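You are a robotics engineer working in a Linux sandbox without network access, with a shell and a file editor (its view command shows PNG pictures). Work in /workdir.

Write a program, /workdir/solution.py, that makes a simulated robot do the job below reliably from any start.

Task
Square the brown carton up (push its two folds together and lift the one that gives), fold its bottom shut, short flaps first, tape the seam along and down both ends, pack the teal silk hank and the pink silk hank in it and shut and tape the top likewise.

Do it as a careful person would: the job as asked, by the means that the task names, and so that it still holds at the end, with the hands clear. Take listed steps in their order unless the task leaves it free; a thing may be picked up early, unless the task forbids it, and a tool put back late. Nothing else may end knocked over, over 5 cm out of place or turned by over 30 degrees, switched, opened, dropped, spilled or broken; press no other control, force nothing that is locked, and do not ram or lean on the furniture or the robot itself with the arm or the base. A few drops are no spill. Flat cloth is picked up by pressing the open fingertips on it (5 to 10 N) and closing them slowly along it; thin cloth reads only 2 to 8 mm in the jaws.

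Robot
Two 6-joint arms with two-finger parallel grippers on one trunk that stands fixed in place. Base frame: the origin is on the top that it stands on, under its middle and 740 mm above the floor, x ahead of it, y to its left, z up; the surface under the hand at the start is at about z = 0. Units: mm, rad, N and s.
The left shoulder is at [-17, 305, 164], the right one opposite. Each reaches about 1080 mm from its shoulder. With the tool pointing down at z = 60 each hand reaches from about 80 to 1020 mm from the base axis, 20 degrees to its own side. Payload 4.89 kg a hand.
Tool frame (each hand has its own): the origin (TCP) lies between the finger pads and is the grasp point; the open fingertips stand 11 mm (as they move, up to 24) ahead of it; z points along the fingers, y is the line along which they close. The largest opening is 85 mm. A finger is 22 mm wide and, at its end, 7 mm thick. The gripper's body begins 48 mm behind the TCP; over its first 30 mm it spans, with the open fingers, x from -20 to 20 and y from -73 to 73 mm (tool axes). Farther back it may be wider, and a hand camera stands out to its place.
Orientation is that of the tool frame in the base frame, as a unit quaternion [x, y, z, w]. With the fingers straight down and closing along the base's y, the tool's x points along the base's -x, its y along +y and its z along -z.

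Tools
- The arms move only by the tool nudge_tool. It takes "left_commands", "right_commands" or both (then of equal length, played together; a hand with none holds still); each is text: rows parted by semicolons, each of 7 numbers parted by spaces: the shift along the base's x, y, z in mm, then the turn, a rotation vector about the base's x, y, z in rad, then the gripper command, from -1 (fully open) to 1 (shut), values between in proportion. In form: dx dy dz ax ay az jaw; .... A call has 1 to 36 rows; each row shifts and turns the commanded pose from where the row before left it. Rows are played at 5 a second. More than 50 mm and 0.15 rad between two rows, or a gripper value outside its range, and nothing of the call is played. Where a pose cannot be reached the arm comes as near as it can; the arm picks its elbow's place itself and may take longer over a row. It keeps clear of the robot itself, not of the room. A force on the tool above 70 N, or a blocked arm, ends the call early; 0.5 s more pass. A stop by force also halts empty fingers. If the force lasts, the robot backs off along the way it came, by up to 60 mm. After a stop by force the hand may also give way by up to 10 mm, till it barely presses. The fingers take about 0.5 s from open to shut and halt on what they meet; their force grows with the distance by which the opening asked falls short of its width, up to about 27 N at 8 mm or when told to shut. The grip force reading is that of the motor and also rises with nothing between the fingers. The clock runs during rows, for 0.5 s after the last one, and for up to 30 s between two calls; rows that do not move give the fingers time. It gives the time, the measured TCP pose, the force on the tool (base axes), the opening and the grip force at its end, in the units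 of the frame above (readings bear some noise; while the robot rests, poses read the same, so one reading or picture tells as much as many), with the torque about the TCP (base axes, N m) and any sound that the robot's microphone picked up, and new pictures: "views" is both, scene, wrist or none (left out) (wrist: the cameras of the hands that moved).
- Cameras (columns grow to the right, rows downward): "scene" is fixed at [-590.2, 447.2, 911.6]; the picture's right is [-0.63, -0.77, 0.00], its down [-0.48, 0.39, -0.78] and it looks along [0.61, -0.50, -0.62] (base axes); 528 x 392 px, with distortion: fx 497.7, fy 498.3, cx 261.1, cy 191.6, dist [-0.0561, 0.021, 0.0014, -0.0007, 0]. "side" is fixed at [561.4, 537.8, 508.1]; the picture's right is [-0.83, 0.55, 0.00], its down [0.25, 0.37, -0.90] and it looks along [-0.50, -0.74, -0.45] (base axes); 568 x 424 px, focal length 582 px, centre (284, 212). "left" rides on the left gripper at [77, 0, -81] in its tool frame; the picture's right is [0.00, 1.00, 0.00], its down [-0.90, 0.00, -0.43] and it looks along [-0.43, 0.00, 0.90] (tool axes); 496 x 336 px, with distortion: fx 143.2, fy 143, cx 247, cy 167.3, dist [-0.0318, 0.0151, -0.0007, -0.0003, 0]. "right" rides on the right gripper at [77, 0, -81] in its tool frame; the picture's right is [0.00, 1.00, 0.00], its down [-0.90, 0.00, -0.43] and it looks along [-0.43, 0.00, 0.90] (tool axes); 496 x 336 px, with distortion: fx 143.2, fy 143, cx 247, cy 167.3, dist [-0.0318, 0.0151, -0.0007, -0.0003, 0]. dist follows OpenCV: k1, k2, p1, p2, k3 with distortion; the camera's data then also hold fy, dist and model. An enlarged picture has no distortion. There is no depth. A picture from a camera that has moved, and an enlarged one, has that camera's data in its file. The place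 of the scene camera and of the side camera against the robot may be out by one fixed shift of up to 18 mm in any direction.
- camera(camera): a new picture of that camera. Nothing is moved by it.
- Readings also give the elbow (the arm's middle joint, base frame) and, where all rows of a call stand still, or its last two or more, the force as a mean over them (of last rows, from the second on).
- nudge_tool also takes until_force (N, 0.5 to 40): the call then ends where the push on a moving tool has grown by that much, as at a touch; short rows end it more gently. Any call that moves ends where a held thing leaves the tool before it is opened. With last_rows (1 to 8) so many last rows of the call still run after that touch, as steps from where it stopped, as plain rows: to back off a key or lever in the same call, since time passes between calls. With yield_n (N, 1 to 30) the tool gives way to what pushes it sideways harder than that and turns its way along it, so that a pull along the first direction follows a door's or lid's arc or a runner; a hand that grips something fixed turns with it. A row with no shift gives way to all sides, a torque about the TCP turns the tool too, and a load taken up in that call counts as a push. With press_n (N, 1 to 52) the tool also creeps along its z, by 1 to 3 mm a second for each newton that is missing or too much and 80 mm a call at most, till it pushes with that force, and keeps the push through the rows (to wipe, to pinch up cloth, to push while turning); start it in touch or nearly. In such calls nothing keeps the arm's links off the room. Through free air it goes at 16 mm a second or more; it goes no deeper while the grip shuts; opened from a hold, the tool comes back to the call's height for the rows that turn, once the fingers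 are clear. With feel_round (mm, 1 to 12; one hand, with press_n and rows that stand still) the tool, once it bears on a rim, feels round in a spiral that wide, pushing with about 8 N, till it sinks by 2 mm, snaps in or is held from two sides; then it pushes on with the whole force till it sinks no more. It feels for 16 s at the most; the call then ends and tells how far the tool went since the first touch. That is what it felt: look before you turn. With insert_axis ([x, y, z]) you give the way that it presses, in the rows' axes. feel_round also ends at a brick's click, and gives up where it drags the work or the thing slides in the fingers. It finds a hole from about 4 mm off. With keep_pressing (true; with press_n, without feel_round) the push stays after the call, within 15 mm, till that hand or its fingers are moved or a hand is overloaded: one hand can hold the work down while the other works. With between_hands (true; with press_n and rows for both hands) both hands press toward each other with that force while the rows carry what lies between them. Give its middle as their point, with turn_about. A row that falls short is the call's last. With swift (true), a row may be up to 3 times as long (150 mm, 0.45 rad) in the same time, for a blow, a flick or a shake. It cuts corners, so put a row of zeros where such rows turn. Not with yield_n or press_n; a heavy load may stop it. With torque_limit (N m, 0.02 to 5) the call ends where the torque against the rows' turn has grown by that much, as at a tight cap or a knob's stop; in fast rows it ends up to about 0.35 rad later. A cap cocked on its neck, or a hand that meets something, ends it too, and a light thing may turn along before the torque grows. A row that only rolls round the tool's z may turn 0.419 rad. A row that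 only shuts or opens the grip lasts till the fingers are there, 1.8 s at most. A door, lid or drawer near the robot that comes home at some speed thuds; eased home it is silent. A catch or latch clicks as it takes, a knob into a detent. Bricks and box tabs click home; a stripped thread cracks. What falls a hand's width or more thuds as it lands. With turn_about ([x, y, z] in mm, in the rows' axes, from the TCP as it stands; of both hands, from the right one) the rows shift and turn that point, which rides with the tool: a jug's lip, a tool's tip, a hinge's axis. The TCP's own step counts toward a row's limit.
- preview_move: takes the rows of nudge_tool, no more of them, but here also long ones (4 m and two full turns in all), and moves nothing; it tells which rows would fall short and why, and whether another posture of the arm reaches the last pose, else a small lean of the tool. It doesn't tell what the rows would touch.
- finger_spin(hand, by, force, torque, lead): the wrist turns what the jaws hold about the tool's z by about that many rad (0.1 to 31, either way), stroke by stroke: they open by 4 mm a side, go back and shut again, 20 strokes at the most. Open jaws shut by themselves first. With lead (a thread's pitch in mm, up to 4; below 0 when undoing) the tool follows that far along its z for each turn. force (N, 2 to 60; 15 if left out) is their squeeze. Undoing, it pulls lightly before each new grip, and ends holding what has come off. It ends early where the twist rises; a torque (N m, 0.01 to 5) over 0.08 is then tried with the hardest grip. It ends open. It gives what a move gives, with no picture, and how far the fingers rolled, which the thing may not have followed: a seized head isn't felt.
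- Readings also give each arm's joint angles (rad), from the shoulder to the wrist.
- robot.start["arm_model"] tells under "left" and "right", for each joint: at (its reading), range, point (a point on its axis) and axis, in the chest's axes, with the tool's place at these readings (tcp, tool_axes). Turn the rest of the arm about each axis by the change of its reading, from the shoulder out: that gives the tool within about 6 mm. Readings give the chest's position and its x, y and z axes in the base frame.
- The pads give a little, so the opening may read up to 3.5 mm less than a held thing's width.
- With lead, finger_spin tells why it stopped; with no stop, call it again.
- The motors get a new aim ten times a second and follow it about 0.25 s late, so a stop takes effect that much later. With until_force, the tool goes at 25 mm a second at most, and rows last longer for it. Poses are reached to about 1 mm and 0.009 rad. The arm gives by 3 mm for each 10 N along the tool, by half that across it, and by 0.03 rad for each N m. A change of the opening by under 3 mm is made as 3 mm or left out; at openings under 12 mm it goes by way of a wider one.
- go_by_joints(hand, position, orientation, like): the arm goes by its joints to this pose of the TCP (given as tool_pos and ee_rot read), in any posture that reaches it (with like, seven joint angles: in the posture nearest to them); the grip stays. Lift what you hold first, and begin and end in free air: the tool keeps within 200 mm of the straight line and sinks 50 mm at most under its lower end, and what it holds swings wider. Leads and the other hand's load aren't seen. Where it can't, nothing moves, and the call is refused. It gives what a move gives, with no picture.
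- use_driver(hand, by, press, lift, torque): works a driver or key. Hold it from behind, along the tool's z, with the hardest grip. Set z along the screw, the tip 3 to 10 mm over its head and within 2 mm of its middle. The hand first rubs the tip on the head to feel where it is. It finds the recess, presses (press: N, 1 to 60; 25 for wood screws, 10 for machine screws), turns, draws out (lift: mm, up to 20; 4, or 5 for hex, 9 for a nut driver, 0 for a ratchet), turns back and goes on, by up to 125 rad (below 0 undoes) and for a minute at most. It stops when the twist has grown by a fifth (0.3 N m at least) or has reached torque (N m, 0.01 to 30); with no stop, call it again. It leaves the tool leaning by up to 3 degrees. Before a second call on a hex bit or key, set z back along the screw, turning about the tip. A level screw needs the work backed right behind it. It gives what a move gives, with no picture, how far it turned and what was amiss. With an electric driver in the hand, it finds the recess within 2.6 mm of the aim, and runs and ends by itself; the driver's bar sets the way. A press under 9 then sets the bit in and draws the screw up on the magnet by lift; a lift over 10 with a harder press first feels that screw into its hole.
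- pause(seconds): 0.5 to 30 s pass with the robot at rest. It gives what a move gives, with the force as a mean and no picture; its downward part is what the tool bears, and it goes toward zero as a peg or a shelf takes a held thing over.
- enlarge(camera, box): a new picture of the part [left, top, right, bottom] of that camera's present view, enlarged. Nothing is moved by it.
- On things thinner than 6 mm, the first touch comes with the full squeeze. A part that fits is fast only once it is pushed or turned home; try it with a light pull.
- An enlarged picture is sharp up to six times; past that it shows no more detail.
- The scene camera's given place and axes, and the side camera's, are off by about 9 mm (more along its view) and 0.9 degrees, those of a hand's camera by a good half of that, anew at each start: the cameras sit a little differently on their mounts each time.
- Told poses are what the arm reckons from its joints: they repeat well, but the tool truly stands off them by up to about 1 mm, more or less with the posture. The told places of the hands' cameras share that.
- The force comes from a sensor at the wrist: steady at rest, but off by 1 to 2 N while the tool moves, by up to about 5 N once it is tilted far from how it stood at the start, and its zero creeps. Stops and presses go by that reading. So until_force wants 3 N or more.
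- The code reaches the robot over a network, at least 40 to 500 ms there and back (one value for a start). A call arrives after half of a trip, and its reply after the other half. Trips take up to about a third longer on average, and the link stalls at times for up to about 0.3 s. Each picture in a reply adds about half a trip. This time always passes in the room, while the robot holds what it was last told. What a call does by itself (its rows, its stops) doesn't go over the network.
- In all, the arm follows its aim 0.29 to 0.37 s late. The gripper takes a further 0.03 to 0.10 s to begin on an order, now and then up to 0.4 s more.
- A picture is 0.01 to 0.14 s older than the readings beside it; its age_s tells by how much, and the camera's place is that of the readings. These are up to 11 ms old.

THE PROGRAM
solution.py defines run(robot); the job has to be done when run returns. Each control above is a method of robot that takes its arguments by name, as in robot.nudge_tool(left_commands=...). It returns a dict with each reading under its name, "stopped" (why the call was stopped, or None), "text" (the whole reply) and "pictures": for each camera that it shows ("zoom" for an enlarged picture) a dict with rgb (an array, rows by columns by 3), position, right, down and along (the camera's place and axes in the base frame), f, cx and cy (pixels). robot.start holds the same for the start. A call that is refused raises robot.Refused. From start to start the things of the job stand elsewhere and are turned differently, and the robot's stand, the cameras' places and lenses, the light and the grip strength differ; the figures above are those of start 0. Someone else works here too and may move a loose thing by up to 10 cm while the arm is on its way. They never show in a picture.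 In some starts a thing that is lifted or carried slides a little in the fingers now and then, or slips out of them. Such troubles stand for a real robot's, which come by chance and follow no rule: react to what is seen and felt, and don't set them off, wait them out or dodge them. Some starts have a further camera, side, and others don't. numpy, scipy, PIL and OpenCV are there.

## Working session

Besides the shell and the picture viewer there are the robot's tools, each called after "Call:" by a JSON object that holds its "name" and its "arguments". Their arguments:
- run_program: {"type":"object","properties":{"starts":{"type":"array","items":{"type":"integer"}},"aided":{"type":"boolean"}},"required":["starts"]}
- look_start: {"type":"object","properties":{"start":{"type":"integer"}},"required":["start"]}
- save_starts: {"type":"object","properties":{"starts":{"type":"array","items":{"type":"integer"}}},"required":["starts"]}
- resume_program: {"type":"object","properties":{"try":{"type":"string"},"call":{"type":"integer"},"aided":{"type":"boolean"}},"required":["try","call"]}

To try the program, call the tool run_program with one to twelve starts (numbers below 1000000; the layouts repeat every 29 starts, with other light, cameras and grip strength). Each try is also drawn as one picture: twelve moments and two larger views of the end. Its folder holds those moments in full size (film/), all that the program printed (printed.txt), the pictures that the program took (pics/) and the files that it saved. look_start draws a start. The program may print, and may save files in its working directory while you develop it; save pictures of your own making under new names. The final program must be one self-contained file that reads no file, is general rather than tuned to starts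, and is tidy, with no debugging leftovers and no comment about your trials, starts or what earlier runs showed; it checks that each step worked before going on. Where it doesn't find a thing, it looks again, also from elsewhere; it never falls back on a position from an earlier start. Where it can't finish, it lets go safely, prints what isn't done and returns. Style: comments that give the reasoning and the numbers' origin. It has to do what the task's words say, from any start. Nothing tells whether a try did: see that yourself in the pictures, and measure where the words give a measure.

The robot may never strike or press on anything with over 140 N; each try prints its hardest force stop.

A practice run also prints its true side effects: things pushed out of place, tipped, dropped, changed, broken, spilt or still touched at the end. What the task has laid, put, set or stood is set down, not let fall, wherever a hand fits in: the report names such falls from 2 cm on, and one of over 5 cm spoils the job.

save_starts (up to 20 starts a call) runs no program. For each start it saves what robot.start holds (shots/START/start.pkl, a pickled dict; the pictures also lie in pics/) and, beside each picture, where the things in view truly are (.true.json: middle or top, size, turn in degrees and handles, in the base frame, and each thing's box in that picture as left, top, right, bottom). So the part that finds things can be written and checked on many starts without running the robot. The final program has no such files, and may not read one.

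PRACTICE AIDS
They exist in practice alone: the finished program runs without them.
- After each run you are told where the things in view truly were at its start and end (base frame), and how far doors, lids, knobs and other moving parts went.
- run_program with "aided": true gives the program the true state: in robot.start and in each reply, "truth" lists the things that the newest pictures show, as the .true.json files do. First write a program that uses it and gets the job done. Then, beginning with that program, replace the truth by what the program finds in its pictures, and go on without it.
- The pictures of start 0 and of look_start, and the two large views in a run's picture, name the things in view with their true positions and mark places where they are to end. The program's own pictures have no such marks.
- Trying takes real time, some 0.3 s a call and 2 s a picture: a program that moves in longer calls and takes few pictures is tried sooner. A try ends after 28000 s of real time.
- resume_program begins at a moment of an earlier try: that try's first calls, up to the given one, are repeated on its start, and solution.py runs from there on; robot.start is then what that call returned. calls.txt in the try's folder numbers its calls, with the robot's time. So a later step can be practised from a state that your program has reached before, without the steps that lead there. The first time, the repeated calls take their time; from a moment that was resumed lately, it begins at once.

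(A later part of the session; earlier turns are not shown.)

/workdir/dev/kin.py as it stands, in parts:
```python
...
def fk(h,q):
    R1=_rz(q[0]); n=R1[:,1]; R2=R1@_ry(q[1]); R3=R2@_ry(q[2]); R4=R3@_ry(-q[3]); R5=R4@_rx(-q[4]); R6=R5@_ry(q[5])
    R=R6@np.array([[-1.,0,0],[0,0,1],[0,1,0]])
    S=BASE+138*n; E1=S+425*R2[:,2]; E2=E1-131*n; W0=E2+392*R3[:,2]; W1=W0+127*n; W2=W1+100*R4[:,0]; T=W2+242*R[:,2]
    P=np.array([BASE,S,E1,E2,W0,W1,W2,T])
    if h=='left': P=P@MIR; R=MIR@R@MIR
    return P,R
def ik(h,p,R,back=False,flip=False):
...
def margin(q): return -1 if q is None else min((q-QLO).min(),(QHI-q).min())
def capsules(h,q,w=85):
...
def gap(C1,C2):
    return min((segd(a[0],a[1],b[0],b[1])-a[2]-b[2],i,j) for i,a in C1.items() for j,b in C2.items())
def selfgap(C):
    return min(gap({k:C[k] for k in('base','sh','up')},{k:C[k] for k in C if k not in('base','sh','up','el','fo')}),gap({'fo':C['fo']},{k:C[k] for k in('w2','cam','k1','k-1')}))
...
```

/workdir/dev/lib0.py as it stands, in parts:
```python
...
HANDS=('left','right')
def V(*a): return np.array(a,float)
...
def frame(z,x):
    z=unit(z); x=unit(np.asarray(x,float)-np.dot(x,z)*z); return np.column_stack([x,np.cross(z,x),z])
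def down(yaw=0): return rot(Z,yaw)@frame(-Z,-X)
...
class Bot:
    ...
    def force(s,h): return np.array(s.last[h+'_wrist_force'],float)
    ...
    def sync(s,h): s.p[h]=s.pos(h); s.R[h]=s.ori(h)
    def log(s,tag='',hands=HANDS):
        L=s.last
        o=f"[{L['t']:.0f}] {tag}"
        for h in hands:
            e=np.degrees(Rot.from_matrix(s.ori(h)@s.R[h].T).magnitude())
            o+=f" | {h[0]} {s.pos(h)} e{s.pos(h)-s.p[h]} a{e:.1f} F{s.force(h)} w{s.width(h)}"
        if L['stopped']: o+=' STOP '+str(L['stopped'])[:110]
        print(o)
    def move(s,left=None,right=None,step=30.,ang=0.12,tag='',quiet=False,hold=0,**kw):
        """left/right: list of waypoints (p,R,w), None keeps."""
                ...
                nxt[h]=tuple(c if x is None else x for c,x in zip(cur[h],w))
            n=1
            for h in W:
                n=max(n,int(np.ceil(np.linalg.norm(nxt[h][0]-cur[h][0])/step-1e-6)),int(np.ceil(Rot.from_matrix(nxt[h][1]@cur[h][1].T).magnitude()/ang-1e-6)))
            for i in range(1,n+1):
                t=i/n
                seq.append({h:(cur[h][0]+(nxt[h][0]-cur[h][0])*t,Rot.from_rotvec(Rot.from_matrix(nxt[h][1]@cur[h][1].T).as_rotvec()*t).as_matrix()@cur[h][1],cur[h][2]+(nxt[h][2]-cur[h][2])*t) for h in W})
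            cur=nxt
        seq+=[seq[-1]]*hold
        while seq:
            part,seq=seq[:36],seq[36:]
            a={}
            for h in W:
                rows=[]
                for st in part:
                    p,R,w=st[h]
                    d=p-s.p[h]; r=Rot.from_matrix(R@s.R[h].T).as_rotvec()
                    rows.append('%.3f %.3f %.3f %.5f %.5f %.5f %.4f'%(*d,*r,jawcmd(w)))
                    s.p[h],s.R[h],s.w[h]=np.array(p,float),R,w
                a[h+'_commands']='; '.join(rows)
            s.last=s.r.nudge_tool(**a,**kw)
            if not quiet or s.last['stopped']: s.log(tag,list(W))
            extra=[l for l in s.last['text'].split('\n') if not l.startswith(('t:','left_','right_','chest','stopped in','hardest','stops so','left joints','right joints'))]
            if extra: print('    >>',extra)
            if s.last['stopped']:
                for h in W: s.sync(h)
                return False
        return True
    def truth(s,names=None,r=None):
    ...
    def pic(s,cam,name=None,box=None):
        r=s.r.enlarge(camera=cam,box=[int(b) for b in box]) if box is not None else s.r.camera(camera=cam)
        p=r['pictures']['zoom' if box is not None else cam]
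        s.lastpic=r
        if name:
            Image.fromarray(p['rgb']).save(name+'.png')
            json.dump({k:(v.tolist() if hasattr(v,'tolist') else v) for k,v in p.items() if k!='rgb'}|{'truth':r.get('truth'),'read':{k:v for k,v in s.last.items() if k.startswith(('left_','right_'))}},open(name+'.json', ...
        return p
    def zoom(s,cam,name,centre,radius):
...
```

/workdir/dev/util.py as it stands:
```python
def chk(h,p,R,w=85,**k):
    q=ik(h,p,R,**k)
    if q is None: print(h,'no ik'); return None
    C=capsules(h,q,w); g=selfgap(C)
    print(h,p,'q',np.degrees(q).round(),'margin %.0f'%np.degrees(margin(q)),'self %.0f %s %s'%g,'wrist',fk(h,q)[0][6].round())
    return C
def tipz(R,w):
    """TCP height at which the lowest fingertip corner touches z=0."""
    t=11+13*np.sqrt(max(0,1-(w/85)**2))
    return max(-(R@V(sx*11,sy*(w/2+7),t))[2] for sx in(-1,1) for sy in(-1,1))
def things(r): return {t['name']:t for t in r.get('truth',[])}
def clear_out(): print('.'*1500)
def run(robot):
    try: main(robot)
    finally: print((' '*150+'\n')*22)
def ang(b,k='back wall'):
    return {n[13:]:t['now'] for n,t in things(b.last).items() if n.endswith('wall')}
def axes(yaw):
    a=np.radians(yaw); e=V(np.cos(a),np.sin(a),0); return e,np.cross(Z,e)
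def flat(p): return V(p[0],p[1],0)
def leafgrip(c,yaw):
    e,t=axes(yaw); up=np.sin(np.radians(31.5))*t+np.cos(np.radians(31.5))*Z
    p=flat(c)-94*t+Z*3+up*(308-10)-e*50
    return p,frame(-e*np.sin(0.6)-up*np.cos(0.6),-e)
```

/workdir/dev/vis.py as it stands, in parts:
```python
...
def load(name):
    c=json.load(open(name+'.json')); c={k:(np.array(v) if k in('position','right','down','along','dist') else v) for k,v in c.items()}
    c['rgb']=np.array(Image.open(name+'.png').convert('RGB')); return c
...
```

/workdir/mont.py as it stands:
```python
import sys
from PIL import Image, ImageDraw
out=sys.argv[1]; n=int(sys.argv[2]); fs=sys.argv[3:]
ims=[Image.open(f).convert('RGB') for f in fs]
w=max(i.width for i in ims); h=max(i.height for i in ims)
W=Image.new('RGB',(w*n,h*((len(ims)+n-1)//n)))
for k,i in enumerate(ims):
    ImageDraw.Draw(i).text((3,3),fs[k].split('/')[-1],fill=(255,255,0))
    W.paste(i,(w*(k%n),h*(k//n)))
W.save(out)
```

View /tmp/m.png

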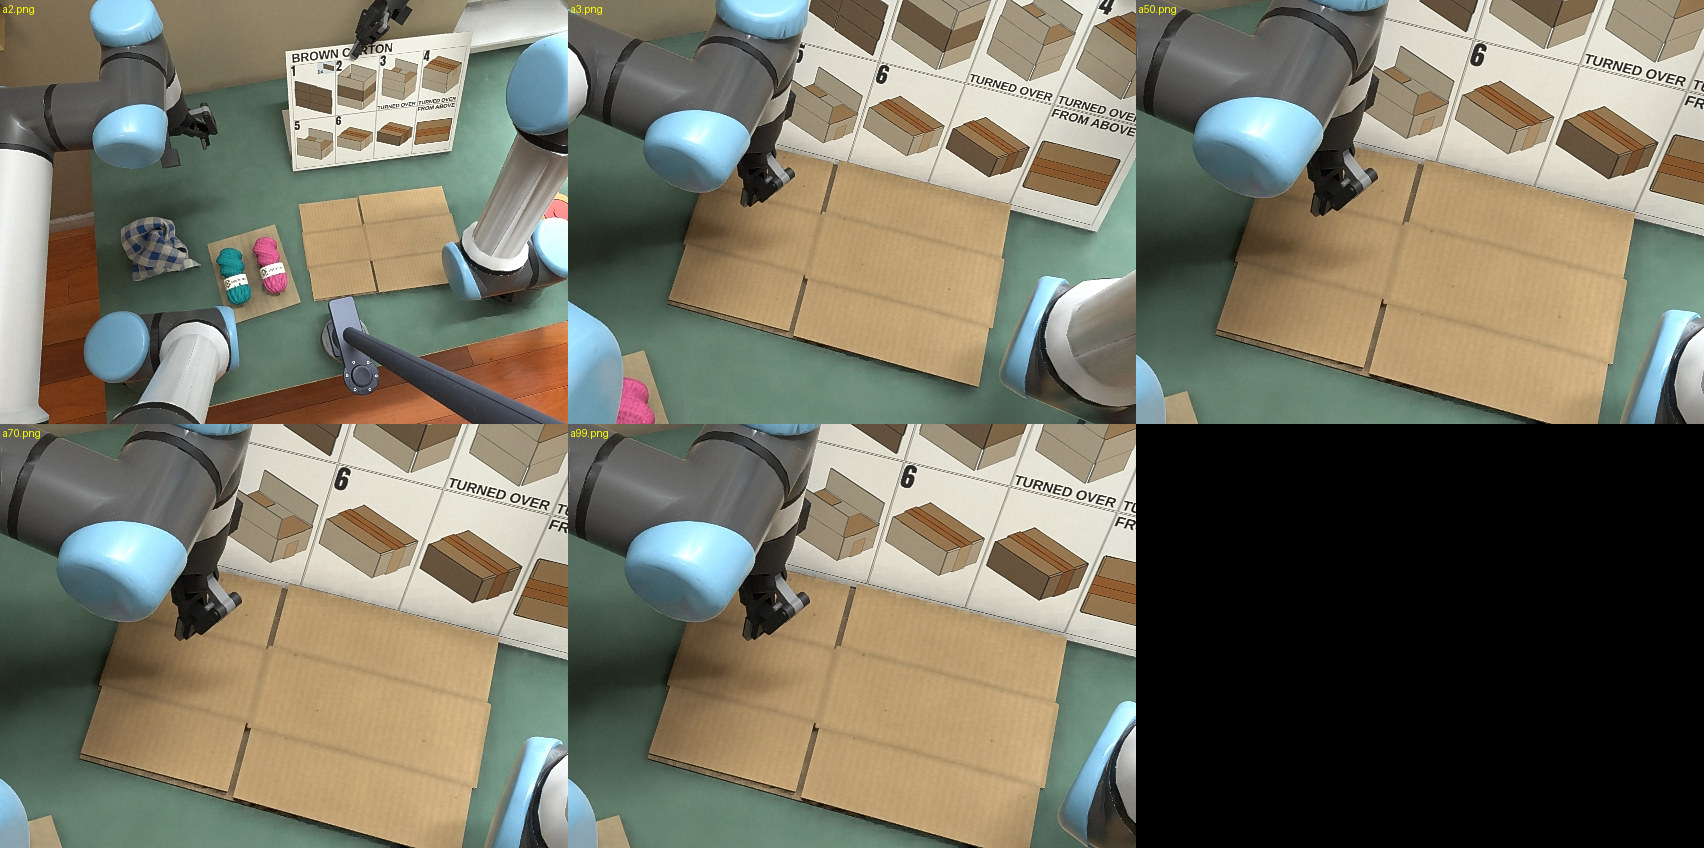

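```bash
cd /workdir/dev && python3 - <<'E'
s=open('lib0.py').read()
s=s.replace("""        seq+=[seq[-1]]*hold
""","""        return s.play(seq+[seq[-1]]*hold,tag,quiet,**kw)
    def travel(s,left=None,right=None,tag='',quiet=True,step=45.,**kw):
        W={h:(w if isinstance(w,list) else [w]) for h,w in (('left',left),('right',right)) if w is not None}
        K=max(len(w) for w in W.values())
        cur={h:(s.p[h].copy(),s.R[h].copy(),s.w[h]) for h in W}
        seq=[]
        for k in range(K):
            nxt={h:tuple(c if x is None else x for c,x in zip(cur[h],tuple(W[h][min(k,len(W[h])-1)])+(None,None))) for h in W}
            q0={h:ik(h,*cur[h][:2]) for h in W}; q1={h:ik(h,*nxt[h][:2]) for h in W}
            for h in W:
                if q1[h] is None: raise RuntimeError(f'no ik {h} {nxt[h][0]}')
            n=1
            while True:
                part=[{h:(lambda P,R:(P[-1],R,cur[h][2]+(nxt[h][2]-cur[h][2])*i/n))(*fk(h,q0[h]+(q1[h]-q0[h])*i/n)) for h in W} for i in range(n+1)]
                m=max(max(np.linalg.norm(a[h][0]-c[h][0])/step,Rot.from_matrix(a[h][1]@c[h][1].T).magnitude()/0.145) for a,c in zip(part,part[1:]) for h in W)
                if m<=1: break
                n=max(n+1,int(n*m))
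            seq+=part[1:]; cur=nxt
        return s.play(seq,tag,quiet,**kw)
    def check(s,seq):
        worst={}
        for st in seq[::2]+seq[-1:]:
            C={}
            for h in HANDS:
                p,R,w=st.get(h,(s.p[h],s.R[h],s.w[h])); q=ik(h,p,R)
                if margin(q)<0.02: raise RuntimeError(f'unreachable {h} {p} {q if q is None else np.degrees(q)}')
                C[h]=capsules(h,q,w)
                if h not in st: continue
                for k,v in (('wall',min((755-max(c[0][0],c[1][0])-c[2],n) for n,c in C[h].items())),('self',selfgap(C[h])),('sing',(np.degrees(q[4]),)),('table',min((min(c[0][2],c[1][2])-c[2],n) for n,c in C[h].items() if n[0] not in 'fb'))):
                    if v[0]<10: worst[h+k]=min(worst.get(h+k,v),v)
            g=gap(C['left'],C['right'])
            if g[0]<10: worst['arms']=min(worst.get('arms',g),g)
        if worst: print('    !!',{k:(round(float(v[0])),)+v[1:] for k,v in worst.items()})
    def play(s,seq,tag='',quiet=False,**kw):
        W=list(seq[0]); s.check(seq)
""")
s=s.replace("""                for h in W: s.sync(h)
                return False""","""                for h in W: s.sync(h)
                if 'as much as was asked' not in s.last['stopped']: raise RuntimeError(s.last['stopped'])
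                return False""")
s=s.replace("if L['stopped']: o+=' STOP '+str(L['stopped'])[:110]","if L['stopped']: o+=' TOUCH' if 'as was asked' in L['stopped'] else ' STOP '+L['stopped']")
s=s.replace("""o=f"[{L['t']:.0f}] {tag}\"""","""o=f"#{s.r._n} {tag}\"""")
s=s.replace("""o=f"#{s.r._n} {tag}\"""","""o=f"[{L['t']:.1f}] {tag}\"""")
open('lib0.py','w').write(s)
s=open('util.py').read()
s=s[:s.index('def leafgrip')]+'''def leafgrip(c,yaw):
    e,t=axes(yaw); up=np.sin(np.radians(31.5))*t+np.cos(np.radians(31.5))*Z
    p=flat(c)-94*t+Z*3+up*170-e*198
    return p,frame(e*np.sin(1.15)-up*np.cos(1.15),up)
'''
s=s.replace("""    finally: print""","""    except Exception:
        import traceback; print(traceback.format_exc()[-600:])
    finally: print""")
open('util.py','w').write(s)
E
cat > e.py <<'E'
def main(robot):
    b=Bot(robot); T=things(robot.start); L=T['carton leaflet']
    p,R=leafgrip(L['centre'],L['yaw']); p1,R1=leafgrip(V(590,L['centre'][1]+60,0),-90); p2,R2=leafgrip(V(600,270,0),-90)
    b.move(left=(flat(b.p['left'])+Z*340,),right=(flat(b.p['right'])+Z*340,),quiet=1)
    pre=p-60*R[:,2]
    b.travel(left=[(flat(pre)+Z*340,R,60)],right=(V(400,-550,340),down(90)))
    b.move(left=[(pre,),(p,)],step=20)
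    b.move(left=(p,R,0),hold=3)
    b.pic('side','a2')
    b.move(left=[(p1,R1),(p2,R2)],step=20);b.truth(['leaf'])
    b.move(left=(p2,R2,50),hold=2,quiet=1);b.move(left=[(p2-50*R2[:,2],),(p2-50*R2[:,2]+V(-120,0,100),)]);b.truth(['leaf'])
    C=T['brown carton inside']; e,t=axes(C['yaw']); c=flat(C['top'])+39.5*t
    m=c+50*e; R=frame(-Z,-t)
    b.travel(left=(m+Z*200,R,85)); b.move(left=(m+Z*32,),quiet=1)
    b.move(left=(m+Z*15,),until_force=5,step=2,quiet=1)
    b.move(left=(b.p['left']-Z*3,),hold=2)
    b.move(left=(V(430,-200,b.p['left'][2]),down(0)),step=15);b.truth(['inside'])
    b.move(left=(b.p['left']+Z*100,));C=b.truth(['inside'])['brown carton inside']
    e,t=axes(C['yaw']); c=flat(C['top'])+39.5*t
    A=c-110*e; C=c+260*e
    RL=frame(-Z,-e); RR=frame(-Z,e)
    pl=A-e*22+Z*(tipz(RL,40)+1); pr=C+e*22+Z*(tipz(RR,40)+0.5)
    b.travel(left=(flat(pl)+Z*150,RL,40),right=(pr+Z*150,RR,40))
    b.move(left=(pl+Z*10,),right=(pr+Z*10,),quiet=1)
    b.move(left=(pl,),right=(pr,),step=4,quiet=1)
    b.zoom('side','a3',c+75*e+Z*50,250)
    b.move(left=(pl+e*12,),right=(pr-e*24,),step=3)
    p0=b.p['right'].copy()
    def arc(d): r=np.radians(d); return p0+150*(np.cos(r)-1)*e+150*np.sin(r)*Z+e*np.interp(d,[5,30],[0,7])
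    for d in (10,20,30,40,50,60,70):
        b.move(right=(arc(d),),step=6,hold=2,tag=str(d)); print('   ',b.force('left'),ang(b))
        if d in (70,): b.zoom('side','a%d'%d,c+50*e+Z*70,200)
    for d in (60,50,40,30,20):
        b.move(right=(arc(d)+e*3,),step=6,hold=2,tag=str(d)); print('   ',b.force('left'),ang(b))
    b.zoom('side','a99',c+50*e+Z*70,200)
E
cat > dry.py <<'E'
import pickle,sys,runpy,numpy as np,glob,json,os
from scipy.spatial.transform import Rotation as Rot
s=sys.argv[1]
class Fake:
    Refused=ValueError
    def __init__(z):
        z.start=pickle.load(open(f'/workdir/shots/{s}/start.pkl','rb'))
        z.start['truth']=list({t['name']:t for f in glob.glob(f'/workdir/shots/{s}/pics/*.true.json') for t in json.load(open(f))['things']}.values())
        z.s=dict(z.start); z.s['text']='t:'
    def nudge_tool(z,**k):
        z.s=dict(z.s)
        for h in('left','right'):
            for r in filter(None,k.get(h+'_commands','').split(';')):
                r=np.array(r.split(),float); assert np.linalg.norm(r[:3])<=50 and np.linalg.norm(r[3:6])<=.15
                z.s[h+'_tool_pos']=np.array(z.s[h+'_tool_pos'])+r[:3]; z.s[h+'_ee_rot']=(Rot.from_rotvec(r[3:6])*Rot.from_quat(z.s[h+'_ee_rot'])).as_quat()
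        return z.s
    def pause(z,**k): return z.s
    def camera(z,camera,**k): p=z.start['pictures'][camera]; return {'pictures':{camera:p,'zoom':p},'truth':z.start['truth']}
    enlarge=camera
os.makedirs('/tmp/dry',exist_ok=True); os.chdir('/tmp/dry')
runpy.run_path('/workdir/solution.py')['run'](Fake())
E
./mk lib0.py kin.py util.py e.py; python3 dry.py 8 | grep -v '^\[\|^ *$\|^    T\|^    \['
```

```text
m chunks
    yield from chunks
    o = _default(o)
    raise TypeError(f'Object of type {o.__class__.__name__} '
                    f'is not JSON serializable')
TypeError: Object of type ndarray is not JSON serializable
```

Call:
{"name": "run_program", "arguments": {"starts": [8], "aided": true}}

```text
start 8: the program ran to its end; ended at 16 s after 6 calls; force stops 0; side effects: post leaflet is still touched; picture: runs/014_start8/film.png
truly, at the start (base frame, mm): teal silk hank middle [187.0, 208.0, 27.0], turned 5.0 degrees; brown carton inside top [168.0, -72.0, 79.0], turned -95.0 degrees; pink silk hank middle [195.0, 123.0, 27.0], turned 5.0 degrees; carton leaflet middle [504.0, -201.0, 133.0], turned -94.0 degrees; blue towel middle [290.0, 366.0, 26.0], its own corners [[234.0, 280.0, 9.0], [267.0, 335.0, 1.0], [325.0, 450.0, 1.0], [230.0, 330.0, 14.0]], 16% lying open; brown carton left top flap middle [290.0, -47.0, 8.0], turned to 0.0 degrees (shut 90.0, open 0.0); brown carton front top flap middle [291.0, -82.0, 2.0], turned to 0.0 degrees (shut 90.0, open 0.0); brown carton back top flap middle [278.0, -232.0, 11.0], turned to 0.0 degrees (shut 90.0, open 0.0)
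truly, at the end (base frame, mm): teal silk hank middle [187.0, 208.0, 27.0], turned 5.0 degrees; brown carton inside top [168.0, -72.0, 79.0], turned -95.0 degrees; pink silk hank middle [195.0, 123.0, 27.0], turned 5.0 degrees; carton leaflet middle [603.0, 178.0, 133.0], turned -90.0 degrees; blue towel middle [290.0, 366.0, 26.0], its own corners [[234.0, 280.0, 9.0], [267.0, 335.0, 1.0], [325.0, 450.0, 1.0], [230.0, 330.0, 14.0]], 16% lying open; red tape gun middle [126.0, -575.0, 29.0], turned -4.0 degrees
truly, parts that move: brown carton left top flap turns from 90 (shut) to 0 (open) degrees: 0 at the start, 0 to 0 on the way, 0 at the end; brown carton front top flap turns from 90 (shut) to 0 (open) degrees: 0 at the start, 0 to 0 on the way, 0 at the end; brown carton back top flap turns from 90 (shut) to 0 (open) degrees: 0 at the start, 0 to 0 on the way, 0 at the end; brown carton left wall turns from 90 (shut) to 0 (open) degrees: 2 at the start, 2 to 2 on the way, 2 at the end; brown carton right top flap turns from 90 (shut) to 0 (open) degrees: -0 at the start, -0 to -0 on the way, -0 at the end; brown carton left bottom flap turns from 90 (shut) to 0 (open) degrees: 0 at the start, 0 to 0 on the way, 0 at the end; brown carton back wall turns from 90 (shut) to 0 (open) degrees: 178 at the start, 178 to 178 on the way, 178 at the end; brown carton front bottom flap turns from 90 (shut) to 0 (open) degrees: 0 at the start, 0 to 0 on the way, 0 at the end
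```

```bash
/workdir/dev/show 4
```

```text
runs/014_start8
[8.4]  | l [512.6  -3.8 148.4] e[-0.  -0.7  0.5] a0.2 F[0.8 7.1 0.5] w61.1
[10.3]  | l [512.7  -3.4 149.5] e[ 0.1 -0.3  1.6] a0.9 F[-1.2  8.5  3.4] w3.2
[15.8]  | l [593.  376.2 149.3] e[ -1.8 -91.8   1.4] a1.2 F[2.3 7.  1.3] w3.2 STOP stopped in row 23 (left hand): the arm was blocked; the commanded pose is now the measured one
    >> ['the left forearm leant on something, up to 42 N']
 213, in main
    b.move(left=[(p1,R1),(p2,R2)],step=20);b.truth(['leaf'])
    ~~~~~~^^^^^^^^^^^^^^^^^^^^^^^^^^^^^^^^
  File "solution.py", line 53, in move
    return s.play(seq+[seq[-1]]*hold,tag,quiet,**kw)
           ~~~~~~^^^^^^^^^^^^^^^^^^^^^^^^^^^^^^^^^^^
  File "solution.py", line 105, in play
    if 'as much as was asked' not in s.last['stopped']: raise RuntimeError(s.last['stopped'])
                                                        ^^^^^^^^^^^^^^^^^^^^^^^^^^^^^^^^^^^^^
RuntimeError: stopped in row 23 (left hand): the arm was blocked; the commanded pose is now the measured one
6 15.8 s nudge_tool
04:17:54
```

View /tmp/m.png

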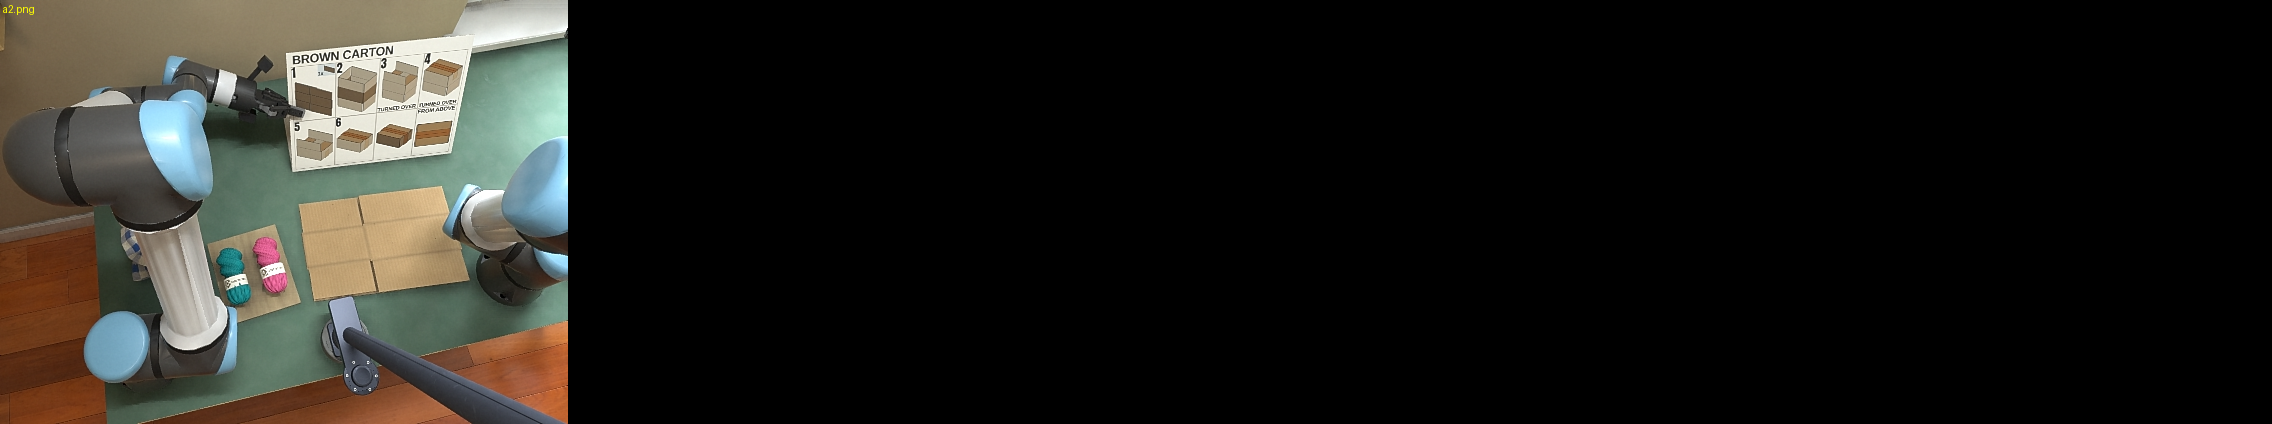

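```bash
cd /workdir/dev; sed -i "s/open(name+'.json','w'))/open(name+'.json','w'),default=lambda o:o.tolist())/" lib0.py; sed -i 's/n=int(sys.argv\[2\]); fs=sys.argv\[3:\]/fs=sys.argv[3:]; n=min(len(fs),int(sys.argv[2]))/' ../mont.py; cat > /tmp/a.py <<'E'
for f in('lib0','kin','util'): exec(open(f'/workdir/dev/{f}.py').read())
p,R=leafgrip(V(603,178,0),-90); q=ik('left',p,R); print(np.degrees(q),fk('left',q)[0])
E
python3 /tmp/a.py; cp e.py e_sq.py; cat > e.py <<'E'
def main(robot):
    b=Bot(robot)
    b.travel(left=(V(400,350,450),frame(V(0.3,1,-0.3),Z)),right=(V(400,-600,450),frame(V(0.6,-1,-0.5),Z)))
    b.pic('left','a0');b.pic('right','a1')
    b.travel(left=(V(550,250,350),frame(V(0.2,1,-0.3),Z)),right=(V(550,-500,350),frame(V(0.2,-1,-0.5),Z)))
    b.pic('left','a2');b.pic('right','a3')
E
./mk lib0.py kin.py util.py e.py; python3 dry.py 8 | grep -v '^\[\|^ *$\|^    T\|^    \['
```

```text
[-29.3  31.2  90.8  60.8  46.2  54.7] [[ 60.  420.  164. ]
 [127.5 299.6 164. ]
 [319.4 407.2 527.6]
 [255.4 521.5 527.6]
 [545.3 684.1 319.8]
 [607.4 573.3 319.8]
 [649.5 596.9 232.2]
 [597.8 376.  147.9]]
    !! {'leftself': (-8, 'fo', 'cam')}
    !! {'leftself': (-17, 'fo', 'cam')}
```

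View /workdir/runs/014_start8/film.png

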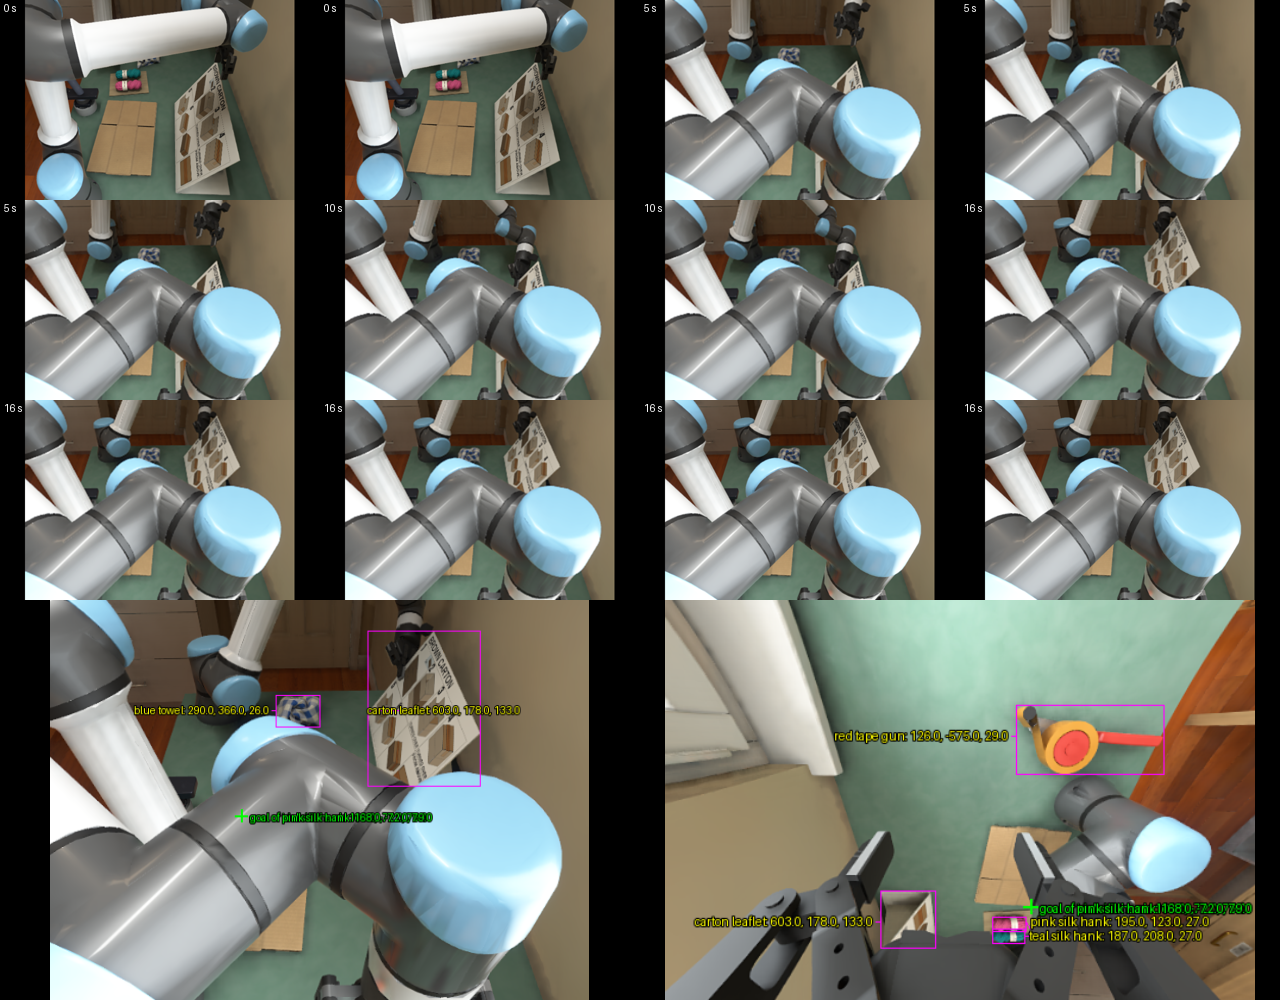

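```bash
cd /workdir/dev; python3 - <<'E'
s=open('lib0.py').read()
s=s.replace("('self',selfgap","('ward',min((725-max(c[0][1],c[1][1])-c[2],n) for n,c in C[h].items())),('self',selfgap")
open('lib0.py','w').write(s)
s=open('util.py').read()
s=s.replace("up*170-e*198","up*130-e*202").replace("1.15","0.8")
open('util.py','w').write(s)
s=open('e_sq.py').read()
s=s.replace("V(590,L['centre'][1]+60,0),-90","V(580,L['centre'][1]+60,0),-82").replace("V(600,270,0),-90","V(590,250,0),-80").replace("down(90)","down(0)").replace("V(400,-550,340)","V(450,-400,340)")
s=s.replace("(p2-50*R2[:,2],),(p2-50*R2[:,2]+V(-120,0,100),)","(p2-40*R2[:,2],),(p2-40*R2[:,2]+V(-120,0,100),)")
open('e.py','w').write(s)
E
./mk lib0.py kin.py util.py e.py; python3 dry.py 8 | grep -v '^\[\|^ *$\|^    T\|^    \['; sed -i 's/V(603,178,0),-90)/V(590,250,0),-80); p=p-40*R[:,2]/' /tmp/a.py; python3 /tmp/a.py
```

```text
    !! {'leftward': (-24, 'w0')}
    !! {'leftward': (-24, 'w0')}
    !! {'leftward': (-48, 'w0')}
    !! {'leftward': (-7, 'w0')}
    !! {'rightself': (-54, 'sh', 'f1')}
ution.py", line 53, in move
    return s.play(seq+[seq[-1]]*hold,tag,quiet,**kw)
           ~~~~~~^^^^^^^^^^^^^^^^^^^^^^^^^^^^^^^^^^^
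  File "/workdir/solution.py", line 87, in play
    W=list(seq[0]); s.check(seq)
                    ~~~~~~~^^^^^
  File "/workdir/solution.py", line 78, in check
    if margin(q)<0.02: raise RuntimeError(f'unreachable {h} {p} {q if q is None else np.degrees(q)}')
                       ^^^^^^^^^^^^^^^^^^^^^^^^^^^^^^^^^^^^^^^^^^^^^^^^^^^^^^^^^^^^^^^^^^^^^^^^^^^^^^
RuntimeError: unreachable right [ 182.8 -356.4   33. ] [ -48.3  -97.3  162.4   65.2   90.  -133.3]
[-37.5  23.1  97.5  72.8  62.1  63.6] [[ 60.  420.  164. ]
 [144.  310.5 164. ]
 [276.5 412.1 554.8]
 [196.8 516.  554.8]
 [464.6 721.3 355.4]
 [541.8 620.5 355.4]
 [595.2 661.5 281.4]
 [538.6 475.2 137.6]]
```

```bash
cd /workdir/dev; python3 - <<'E'
s=open('util.py').read()
s=s.replace("up*130-e*202","up*170+e*200").replace("frame(e*np.sin(0.8)-up*np.cos(0.8),up)","frame(-e*np.sin(1.05)-up*np.cos(1.05),up)")
open('util.py','w').write(s)
s=open('e_sq.py').read()
i=s.index("    p,R=leafgrip"); j=s.index("    C=T[")
s=s[:i]+'''    p,R=leafgrip(L['centre'],L['yaw']); p1,R1=leafgrip(V(570,L['centre'][1]+60,0),-90); p2,R2=leafgrip(V(600,285,0),-90)
    b.move(left=(flat(b.p['left'])+Z*340,),right=(flat(b.p['right'])+Z*340,),quiet=1)
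    pre=p-60*R[:,2]
    b.travel(right=[(flat(pre)+Z*340,R,60)],left=(V(280,150,340),down(0)))
    b.move(right=[(pre,),(p,)],step=20,quiet=1)
    b.move(right=(p,R,0),hold=3)
    b.move(right=[(p1,R1),(p2,R2)],step=25);b.truth(['leaf'])
    b.move(right=(p2,R2,50),hold=2,quiet=1);b.move(right=[(p2-Y*60,),(p2+V(-120,-350,100),)]);b.truth(['leaf'])
    b.pic('side','a2')
'''+s[j:]
open('e.py','w').write(s)
E
./mk lib0.py kin.py util.py e.py; python3 dry.py 8 | grep -v '^\[\|^ *$\|^    T\|^    \[' | cut -c1-200
```

```text
    !! {'arms': (8, 'w1', 'f-1')}
    !! {'arms': (10, 'w2', 'f-1')}
    !! {'rightself': (-54, 'sh', 'f1')}
ution.py", line 53, in move
    return s.play(seq+[seq[-1]]*hold,tag,quiet,**kw)
           ~~~~~~^^^^^^^^^^^^^^^^^^^^^^^^^^^^^^^^^^^
  File "/workdir/solution.py", line 87, in play
    W=list(seq[0]); s.check(seq)
                    ~~~~~~~^^^^^
  File "/workdir/solution.py", line 78, in check
    if margin(q)<0.02: raise RuntimeError(f'unreachable {h} {p} {q if q is None else np.degrees(q)}')
                       ^^^^^^^^^^^^^^^^^^^^^^^^^^^^^^^^^^^^^^^^^^^^^^^^^^^^^^^^^^^^^^^^^^^^^^^^^^^^^^
RuntimeError: unreachable right [ 182.8 -356.4   33. ] [ -48.3  -97.3  162.4   65.2   90.  -133.3]
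```

Call:
{"name": "run_program", "arguments": {"starts": [8], "aided": true}}

```text
start 8: the program ran to its end; ended at 58 s after 25 calls; force stops 1, the hardest at 76 N; side effects: post carton right is still touched; post carton left is still touched; picture: runs/015_start8/film.png
truly, at the start (base frame, mm): teal silk hank middle [187.0, 208.0, 27.0], turned 5.0 degrees; brown carton inside top [168.0, -72.0, 79.0], turned -95.0 degrees; pink silk hank middle [195.0, 123.0, 27.0], turned 5.0 degrees; carton leaflet middle [504.0, -201.0, 133.0], turned -94.0 degrees; blue towel middle [290.0, 366.0, 26.0], its own corners [[234.0, 280.0, 9.0], [267.0, 335.0, 1.0], [325.0, 450.0, 1.0], [230.0, 330.0, 14.0]], 16% lying open; brown carton left top flap middle [290.0, -47.0, 8.0], turned to 0.0 degrees (shut 90.0, open 0.0); brown carton front top flap middle [291.0, -82.0, 2.0], turned to 0.0 degrees (shut 90.0, open 0.0); brown carton back top flap middle [278.0, -232.0, 11.0], turned to 0.0 degrees (shut 90.0, open 0.0)
truly, at the end (base frame, mm): brown carton middle [431.0, -121.0, 38.0], turned -90.0 degrees; teal silk hank middle [187.0, 208.0, 27.0], turned 5.0 degrees; brown carton inside top [392.0, -96.0, 111.0], turned -90.0 degrees; pink silk hank middle [195.0, 123.0, 27.0], turned 5.0 degrees; brown carton left wall middle [431.0, -86.0, 33.0], turned to 2.0 degrees (shut 90.0, open 0.0); brown carton right wall middle [432.0, -295.0, 102.0], turned to 2.0 degrees (shut 90.0, open 0.0); brown carton left bottom flap middle [351.0, -86.0, 33.0], turned to 0.0 degrees (shut 90.0, open 0.0); brown carton left top flap middle [511.0, -85.0, 33.0], turned to 0.0 degrees (shut 90.0, open 0.0); brown carton right bottom flap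 middle [352.0, -295.0, 102.0], turned to -0.0 degrees (shut 90.0, open 0.0); brown carton right top flap middle [512.0, -294.0, 102.0], turned to -0.0 degrees (shut 90.0, open 0.0); brown carton back wall middle [432.0, -259.0, 97.0], turned to 178.0 degrees (shut 90.0, open 0.0); brown carton front bottom flap middle [347.0, -122.0, 38.0], turned to 0.0 degrees (shut 90.0, open 0.0); brown carton front top flap middle [515.0, -121.0, 38.0], turned to 0.1 degrees (shut 90.0, open 0.0); brown carton back bottom flap middle [348.0, -260.0, 97.0], turned to 0.0 degrees (shut 90.0, open 0.0); brown carton back top flap middle [516.0, -259.0, 97.0], turned to 0.0 degrees (shut 90.0, open 0.0); order board middle [191.0, 165.0, 3.0], turned -85.0 degrees
truly, parts that move: brown carton left top flap turns from 90 (shut) to 0 (open) degrees: 0 at the start, 0 to 0 on the way, 0 at the end; brown carton front top flap turns from 90 (shut) to 0 (open) degrees: 0 at the start, 0 to 0.1 on the way, 0.1 at the end; brown carton back top flap turns from 90 (shut) to 0 (open) degrees: 0 at the start, 0 to 0 on the way, 0 at the end; brown carton left wall turns from 90 (shut) to 0 (open) degrees: 2 at the start, 2 to 2.1 on the way, 2 at the end; brown carton left bottom flap turns from 90 (shut) to 0 (open) degrees: 0 at the start, 0 to 0 on the way, 0 at the end; brown carton front bottom flap turns from 90 (shut) to 0 (open) degrees: 0 at the start, 0 to 0 on the way, 0 at the end; brown carton right top flap turns from 90 (shut) to 0 (open) degrees: -0 at the start, -0 to -0 on the way, -0 at the end; brown carton right wall turns from 90 (shut) to 0 (open) degrees: 2 at the start, 2 to 2 on the way, 2 at the end
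```

```bash
/workdir/dev/show 2
```

```text
runs/015_start8
[10.1]  | r [ 484.2 -399.7  148.8] e[-0.7  0.5  0.9] a0.8 F[-1.2  2.6  3.2] w3.2
[15.2]  | r [595.3  85.7 148.6] e[0.5 0.7 0.7] a0.8 F[ 0.8 -0.3  4. ] w3.2
    T  carton leaflet: [608.0, 285.0, 133.0] yaw-90.0 tilt0;
[20.2]  | r [ 475.4 -264.8  248. ] e[0.6 0.2 0.1] a0.4 F[0.1 2.7 0.7] w50.6
    T  carton leaflet: [608.0, 285.0, 133.0] yaw-90.0 tilt0;
[27.2]  | l [ 203.2 -125.8   23. ] e[ 0.2 -0.5  8. ] a0.5 F[0.3 0.5 1.3] w85.1 TOUCH
[28.5]  | l [ 203.2 -125.7   22.6] e[0.  0.1 2.6] a0.2 F[-0.6 -0.7  6.2] w85.8
    !! {'arms': (8, 'w1', 'f-1')}
[32.4]  | l [ 429.4 -198.9   21.6] e[-0.6  1.1  1.6] a0.5 F[-3.4  1.5  5.6] w86.4
    T  brown carton inside: [389.0, -145.0, 79.0] yaw-90.0 tiltNone;
    !! {'arms': (10, 'w2', 'f-1')}
[33.9]  | l [ 430.  -198.5  120.1] e[0.  1.5 0.1] a0.4 F[ 0.2  0.3 -0.9] w85.1
    T  brown carton inside: [389.0, -145.0, 79.0] yaw-90.0 tiltNone;
[46.3]  | l [429.2 -17.5  23.6] e[0.7 7.5 0.1] a1.2 F[ 0.8 20.7  3.3] w40.3 | r [ 429.4 -408.6   24.1] e[ 0.9 -5.6  1.1] a1.1 F[ -0.2 -21.7   1.2] w39.7
[48.5] 10 | r [ 429.3 -407.2   50.5] e[ 0.8 -5.1  1.5] a1.1 F[  0.  -20.    0.4] w39.7
    [ 0.9 21.8  3.1] {'left wall': 2.0, 'right wall': 2.0, 'back wall': 178.0}
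[50.6] 20 | r [ 429.3 -403.5   76.6] e[ 0.8 -5.3  2.3] a1.2 F[  0.  -23.4   2.4] w39.7
    [ 0.6 23.7  3.3] {'left wall': 2.0, 'right wall': 2.0, 'back wall': 178.0}
[52.7] 30 | r [ 429.7 -398.   101.5] e[ 1.2 -8.1  3.5] a1.6 F[ -0.2 -29.5   5.1] w39.7
    [ 0.7 27.8  3.7] {'left wall': 2.0, 'right wall': 2.0, 'back wall': 178.0}
[54.8] 40 | r [ 430.2 -387.4  125.9] e[  1.7 -12.5   6.5] a2.4 F[ -0.4 -45.1  11.9] w40.3
    [ 0.7 39.5  6.2] {'left wall': 2.1, 'right wall': 2.0, 'back wall': 178.0}
[56.9] 50 | r [ 431.1 -374.1  148.9] e[  2.6 -17.7  11. ] a3.2 F[ -0.4 -65.   22.8] w41.6
    [ 0.1 54.5  7.4] {'left wall': 2.1, 'right wall': 2.0, 'back wall': 178.0}
[57.9] 60 | r [ 431.4 -374.8  150. ] e[  2.9 -39.8  -2.9] a3.8 F[ 0.3 -5.9  1.4] w40.0 STOP stopped in row 2 (right hand): the force on the tool passed its limit at 76 N (the readings are from after the stop); the commanded pose i
   ~~~~~~^^^^^^^^^^^^^^^^^^^^^^^^^^^^^^^^^^^^^^^^^^
  File "solution.py", line 53, in move
    return s.play(seq+[seq[-1]]*hold,tag,quiet,**kw)
           ~~~~~~^^^^^^^^^^^^^^^^^^^^^^^^^^^^^^^^^^^
  File "solution.py", line 105, in play
    if 'as much as was asked' not in s.last['stopped']: raise RuntimeError(s.last['stopped'])
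                                                        ^^^^^^^^^^^^^^^^^^^^^^^^^^^^^^^^^^^^^
RuntimeError: stopped in row 2 (right hand): the force on the tool passed its limit at 76 N (the readings are from after the stop); the commanded pose is now the measured one
25 57.9 s nudge_tool
04:19:51
```

View /tmp/m.png

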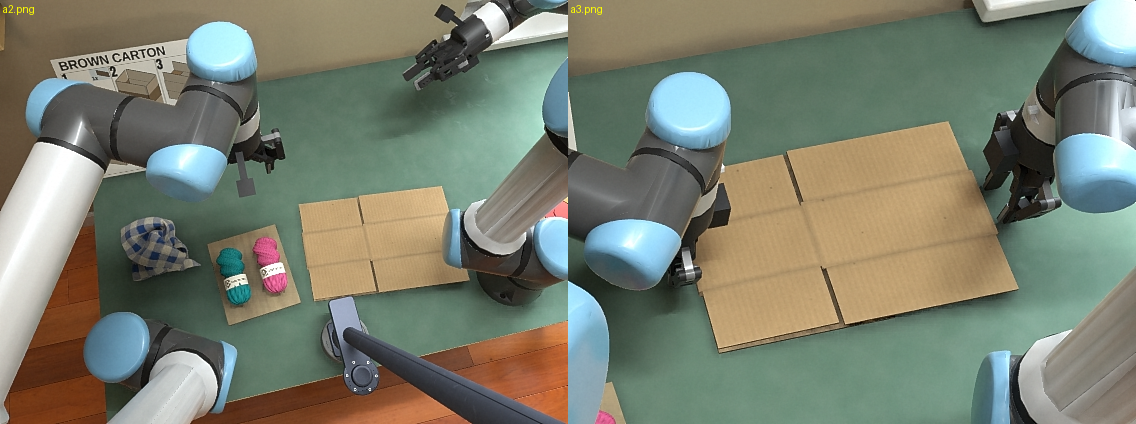

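```bash
cd /workdir/dev; sed -n 14,20p ../runs/015_start8/calls.txt; cp e.py e_sq.py; cat > e.py <<'E'
def main(robot):
    b=Bot(robot)
    for la,za,lc,zc,F in ((0,1,0,1,22),(0,1,0,1,35),(7,4,0,1,22),(7,4,0,1,12),(7,4,15,9,22),(7,4,15,9,12),(7,4,15,7,22),(0,1,15,9,22),(7,4,-8,4,22),(0,1,-8,4,22)):
        C=things(b.last)['brown carton inside']; e,t=axes(C['yaw']); c=flat(C['top'])+39.5*t
        A=c-110*e; C=c+252*e
        RL=frame(-Z+e*np.tan(np.radians(la)),-e); RR=frame(-Z-e*np.tan(np.radians(lc)),e)
        tip=V(-11,0,22)
        pl=A+Z*za-RL@tip; pr=C+Z*zc-RR@tip
        b.move(left=(pl-e*8,RL,40),right=(pr+e*8,RR,40),step=5,quiet=1)
        d=F*0.4
        b.move(left=(pl+e*d,),right=(pr-e*d,),step=3,quiet=1)
        o=[b.force('right'),b.force('left'),ang(b).get('left wall')]
        for dz in(3,3,4,10):
            b.move(right=(b.p['right']+Z*dz,),step=1.5,quiet=1); o.append(ang(b).get('left wall'))
        print((la,za,lc,zc,F),o)
        b.move(left=[(pl+e*d,),(pl-e*8,)],right=[(pr-e*d,),(pr+e*8,)],step=6,quiet=1)
E
./mk lib0.py kin.py util.py e.py
```

```text
14 33.9 s nudge_tool
15 40.1 s nudge_tool
16 41.8 s nudge_tool
17 43.1 s nudge_tool
18 43.2 s enlarge
19 46.3 s nudge_tool
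20 48.5 s nudge_tool
```

Call:
{"name": "resume_program", "arguments": {"try": "015_start8", "call": 18, "aided": true}}

```text
start 8: the program ran to its end; ended at 151 s after 70 calls; force stops 0; side effects: none; picture: runs/016_start8/film.png
truly, at the start (base frame, mm): teal silk hank middle [187.0, 208.0, 27.0], turned 5.0 degrees; brown carton inside top [168.0, -72.0, 79.0], turned -95.0 degrees; pink silk hank middle [195.0, 123.0, 27.0], turned 5.0 degrees; carton leaflet middle [504.0, -201.0, 133.0], turned -94.0 degrees; blue towel middle [290.0, 366.0, 26.0], its own corners [[234.0, 280.0, 9.0], [267.0, 335.0, 1.0], [325.0, 450.0, 1.0], [230.0, 330.0, 14.0]], 16% lying open; brown carton left top flap middle [290.0, -47.0, 8.0], turned to 0.0 degrees (shut 90.0, open 0.0); brown carton front top flap middle [291.0, -82.0, 2.0], turned to 0.0 degrees (shut 90.0, open 0.0); brown carton back top flap middle [278.0, -232.0, 11.0], turned to 0.0 degrees (shut 90.0, open 0.0)
truly, at the end (base frame, mm): brown carton middle [429.0, -104.0, 2.0], turned -90.0 degrees; teal silk hank middle [187.0, 208.0, 27.0], turned 5.0 degrees; brown carton inside top [390.0, -104.0, 79.0], turned -90.0 degrees; pink silk hank middle [195.0, 123.0, 27.0], turned 5.0 degrees; brown carton right wall middle [430.0, -289.0, 4.0], turned to 2.0 degrees (shut 90.0, open 0.0); brown carton left wall middle [429.0, -69.0, 8.0], turned to 2.0 degrees (shut 90.0, open 0.0); brown carton right bottom flap middle [350.0, -290.0, 4.0], turned to -0.0 degrees (shut 90.0, open 0.0); brown carton left top flap middle [509.0, -69.0, 8.0], turned to 0.0 degrees (shut 90.0, open 0.0); brown carton right top flap middle [510.0, -289.0, 4.0], turned to -0.0 degrees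 (shut 90.0, open 0.0); brown carton left bottom flap middle [349.0, -70.0, 8.0], turned to 0.0 degrees (shut 90.0, open 0.0); brown carton back wall middle [430.0, -254.0, 11.0], turned to 178.0 degrees (shut 90.0, open 0.0); brown carton back bottom flap middle [346.0, -255.0, 11.0], turned to 0.0 degrees (shut 90.0, open 0.0); brown carton back top flap middle [514.0, -254.0, 11.0], turned to 0.0 degrees (shut 90.0, open 0.0); brown carton front top flap middle [513.0, -104.0, 2.0], turned to 0.1 degrees (shut 90.0, open 0.0); brown carton front bottom flap middle [346.0, -105.0, 2.0], turned to 0.0 degrees (shut 90.0, open 0.0); order board middle [191.0, 165.0, 3.0], turned -85.0 degrees
truly, parts that move: brown carton left top flap turns from 90 (shut) to 0 (open) degrees: 0 at the start, 0 to 0 on the way, 0 at the end; brown carton front top flap turns from 90 (shut) to 0 (open) degrees: 0 at the start, 0 to 0.1 on the way, 0.1 at the end; brown carton back top flap turns from 90 (shut) to 0 (open) degrees: 0 at the start, 0 to 0 on the way, 0 at the end; brown carton left wall turns from 90 (shut) to 0 (open) degrees: 2 at the start, 2 to 10.9 on the way, 2 at the end; brown carton left bottom flap turns from 90 (shut) to 0 (open) degrees: 0 at the start, 0 to 0 on the way, 0 at the end; brown carton front bottom flap turns from 90 (shut) to 0 (open) degrees: 0 at the start, 0 to 0 on the way, 0 at the end; brown carton right top flap turns from 90 (shut) to 0 (open) degrees: -0 at the start, -0 to -0 on the way, -0 at the end; brown carton right wall turns from 90 (shut) to 0 (open) degrees: 2 at the start, 2 to 10.9 on the way, 2 at the end
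```

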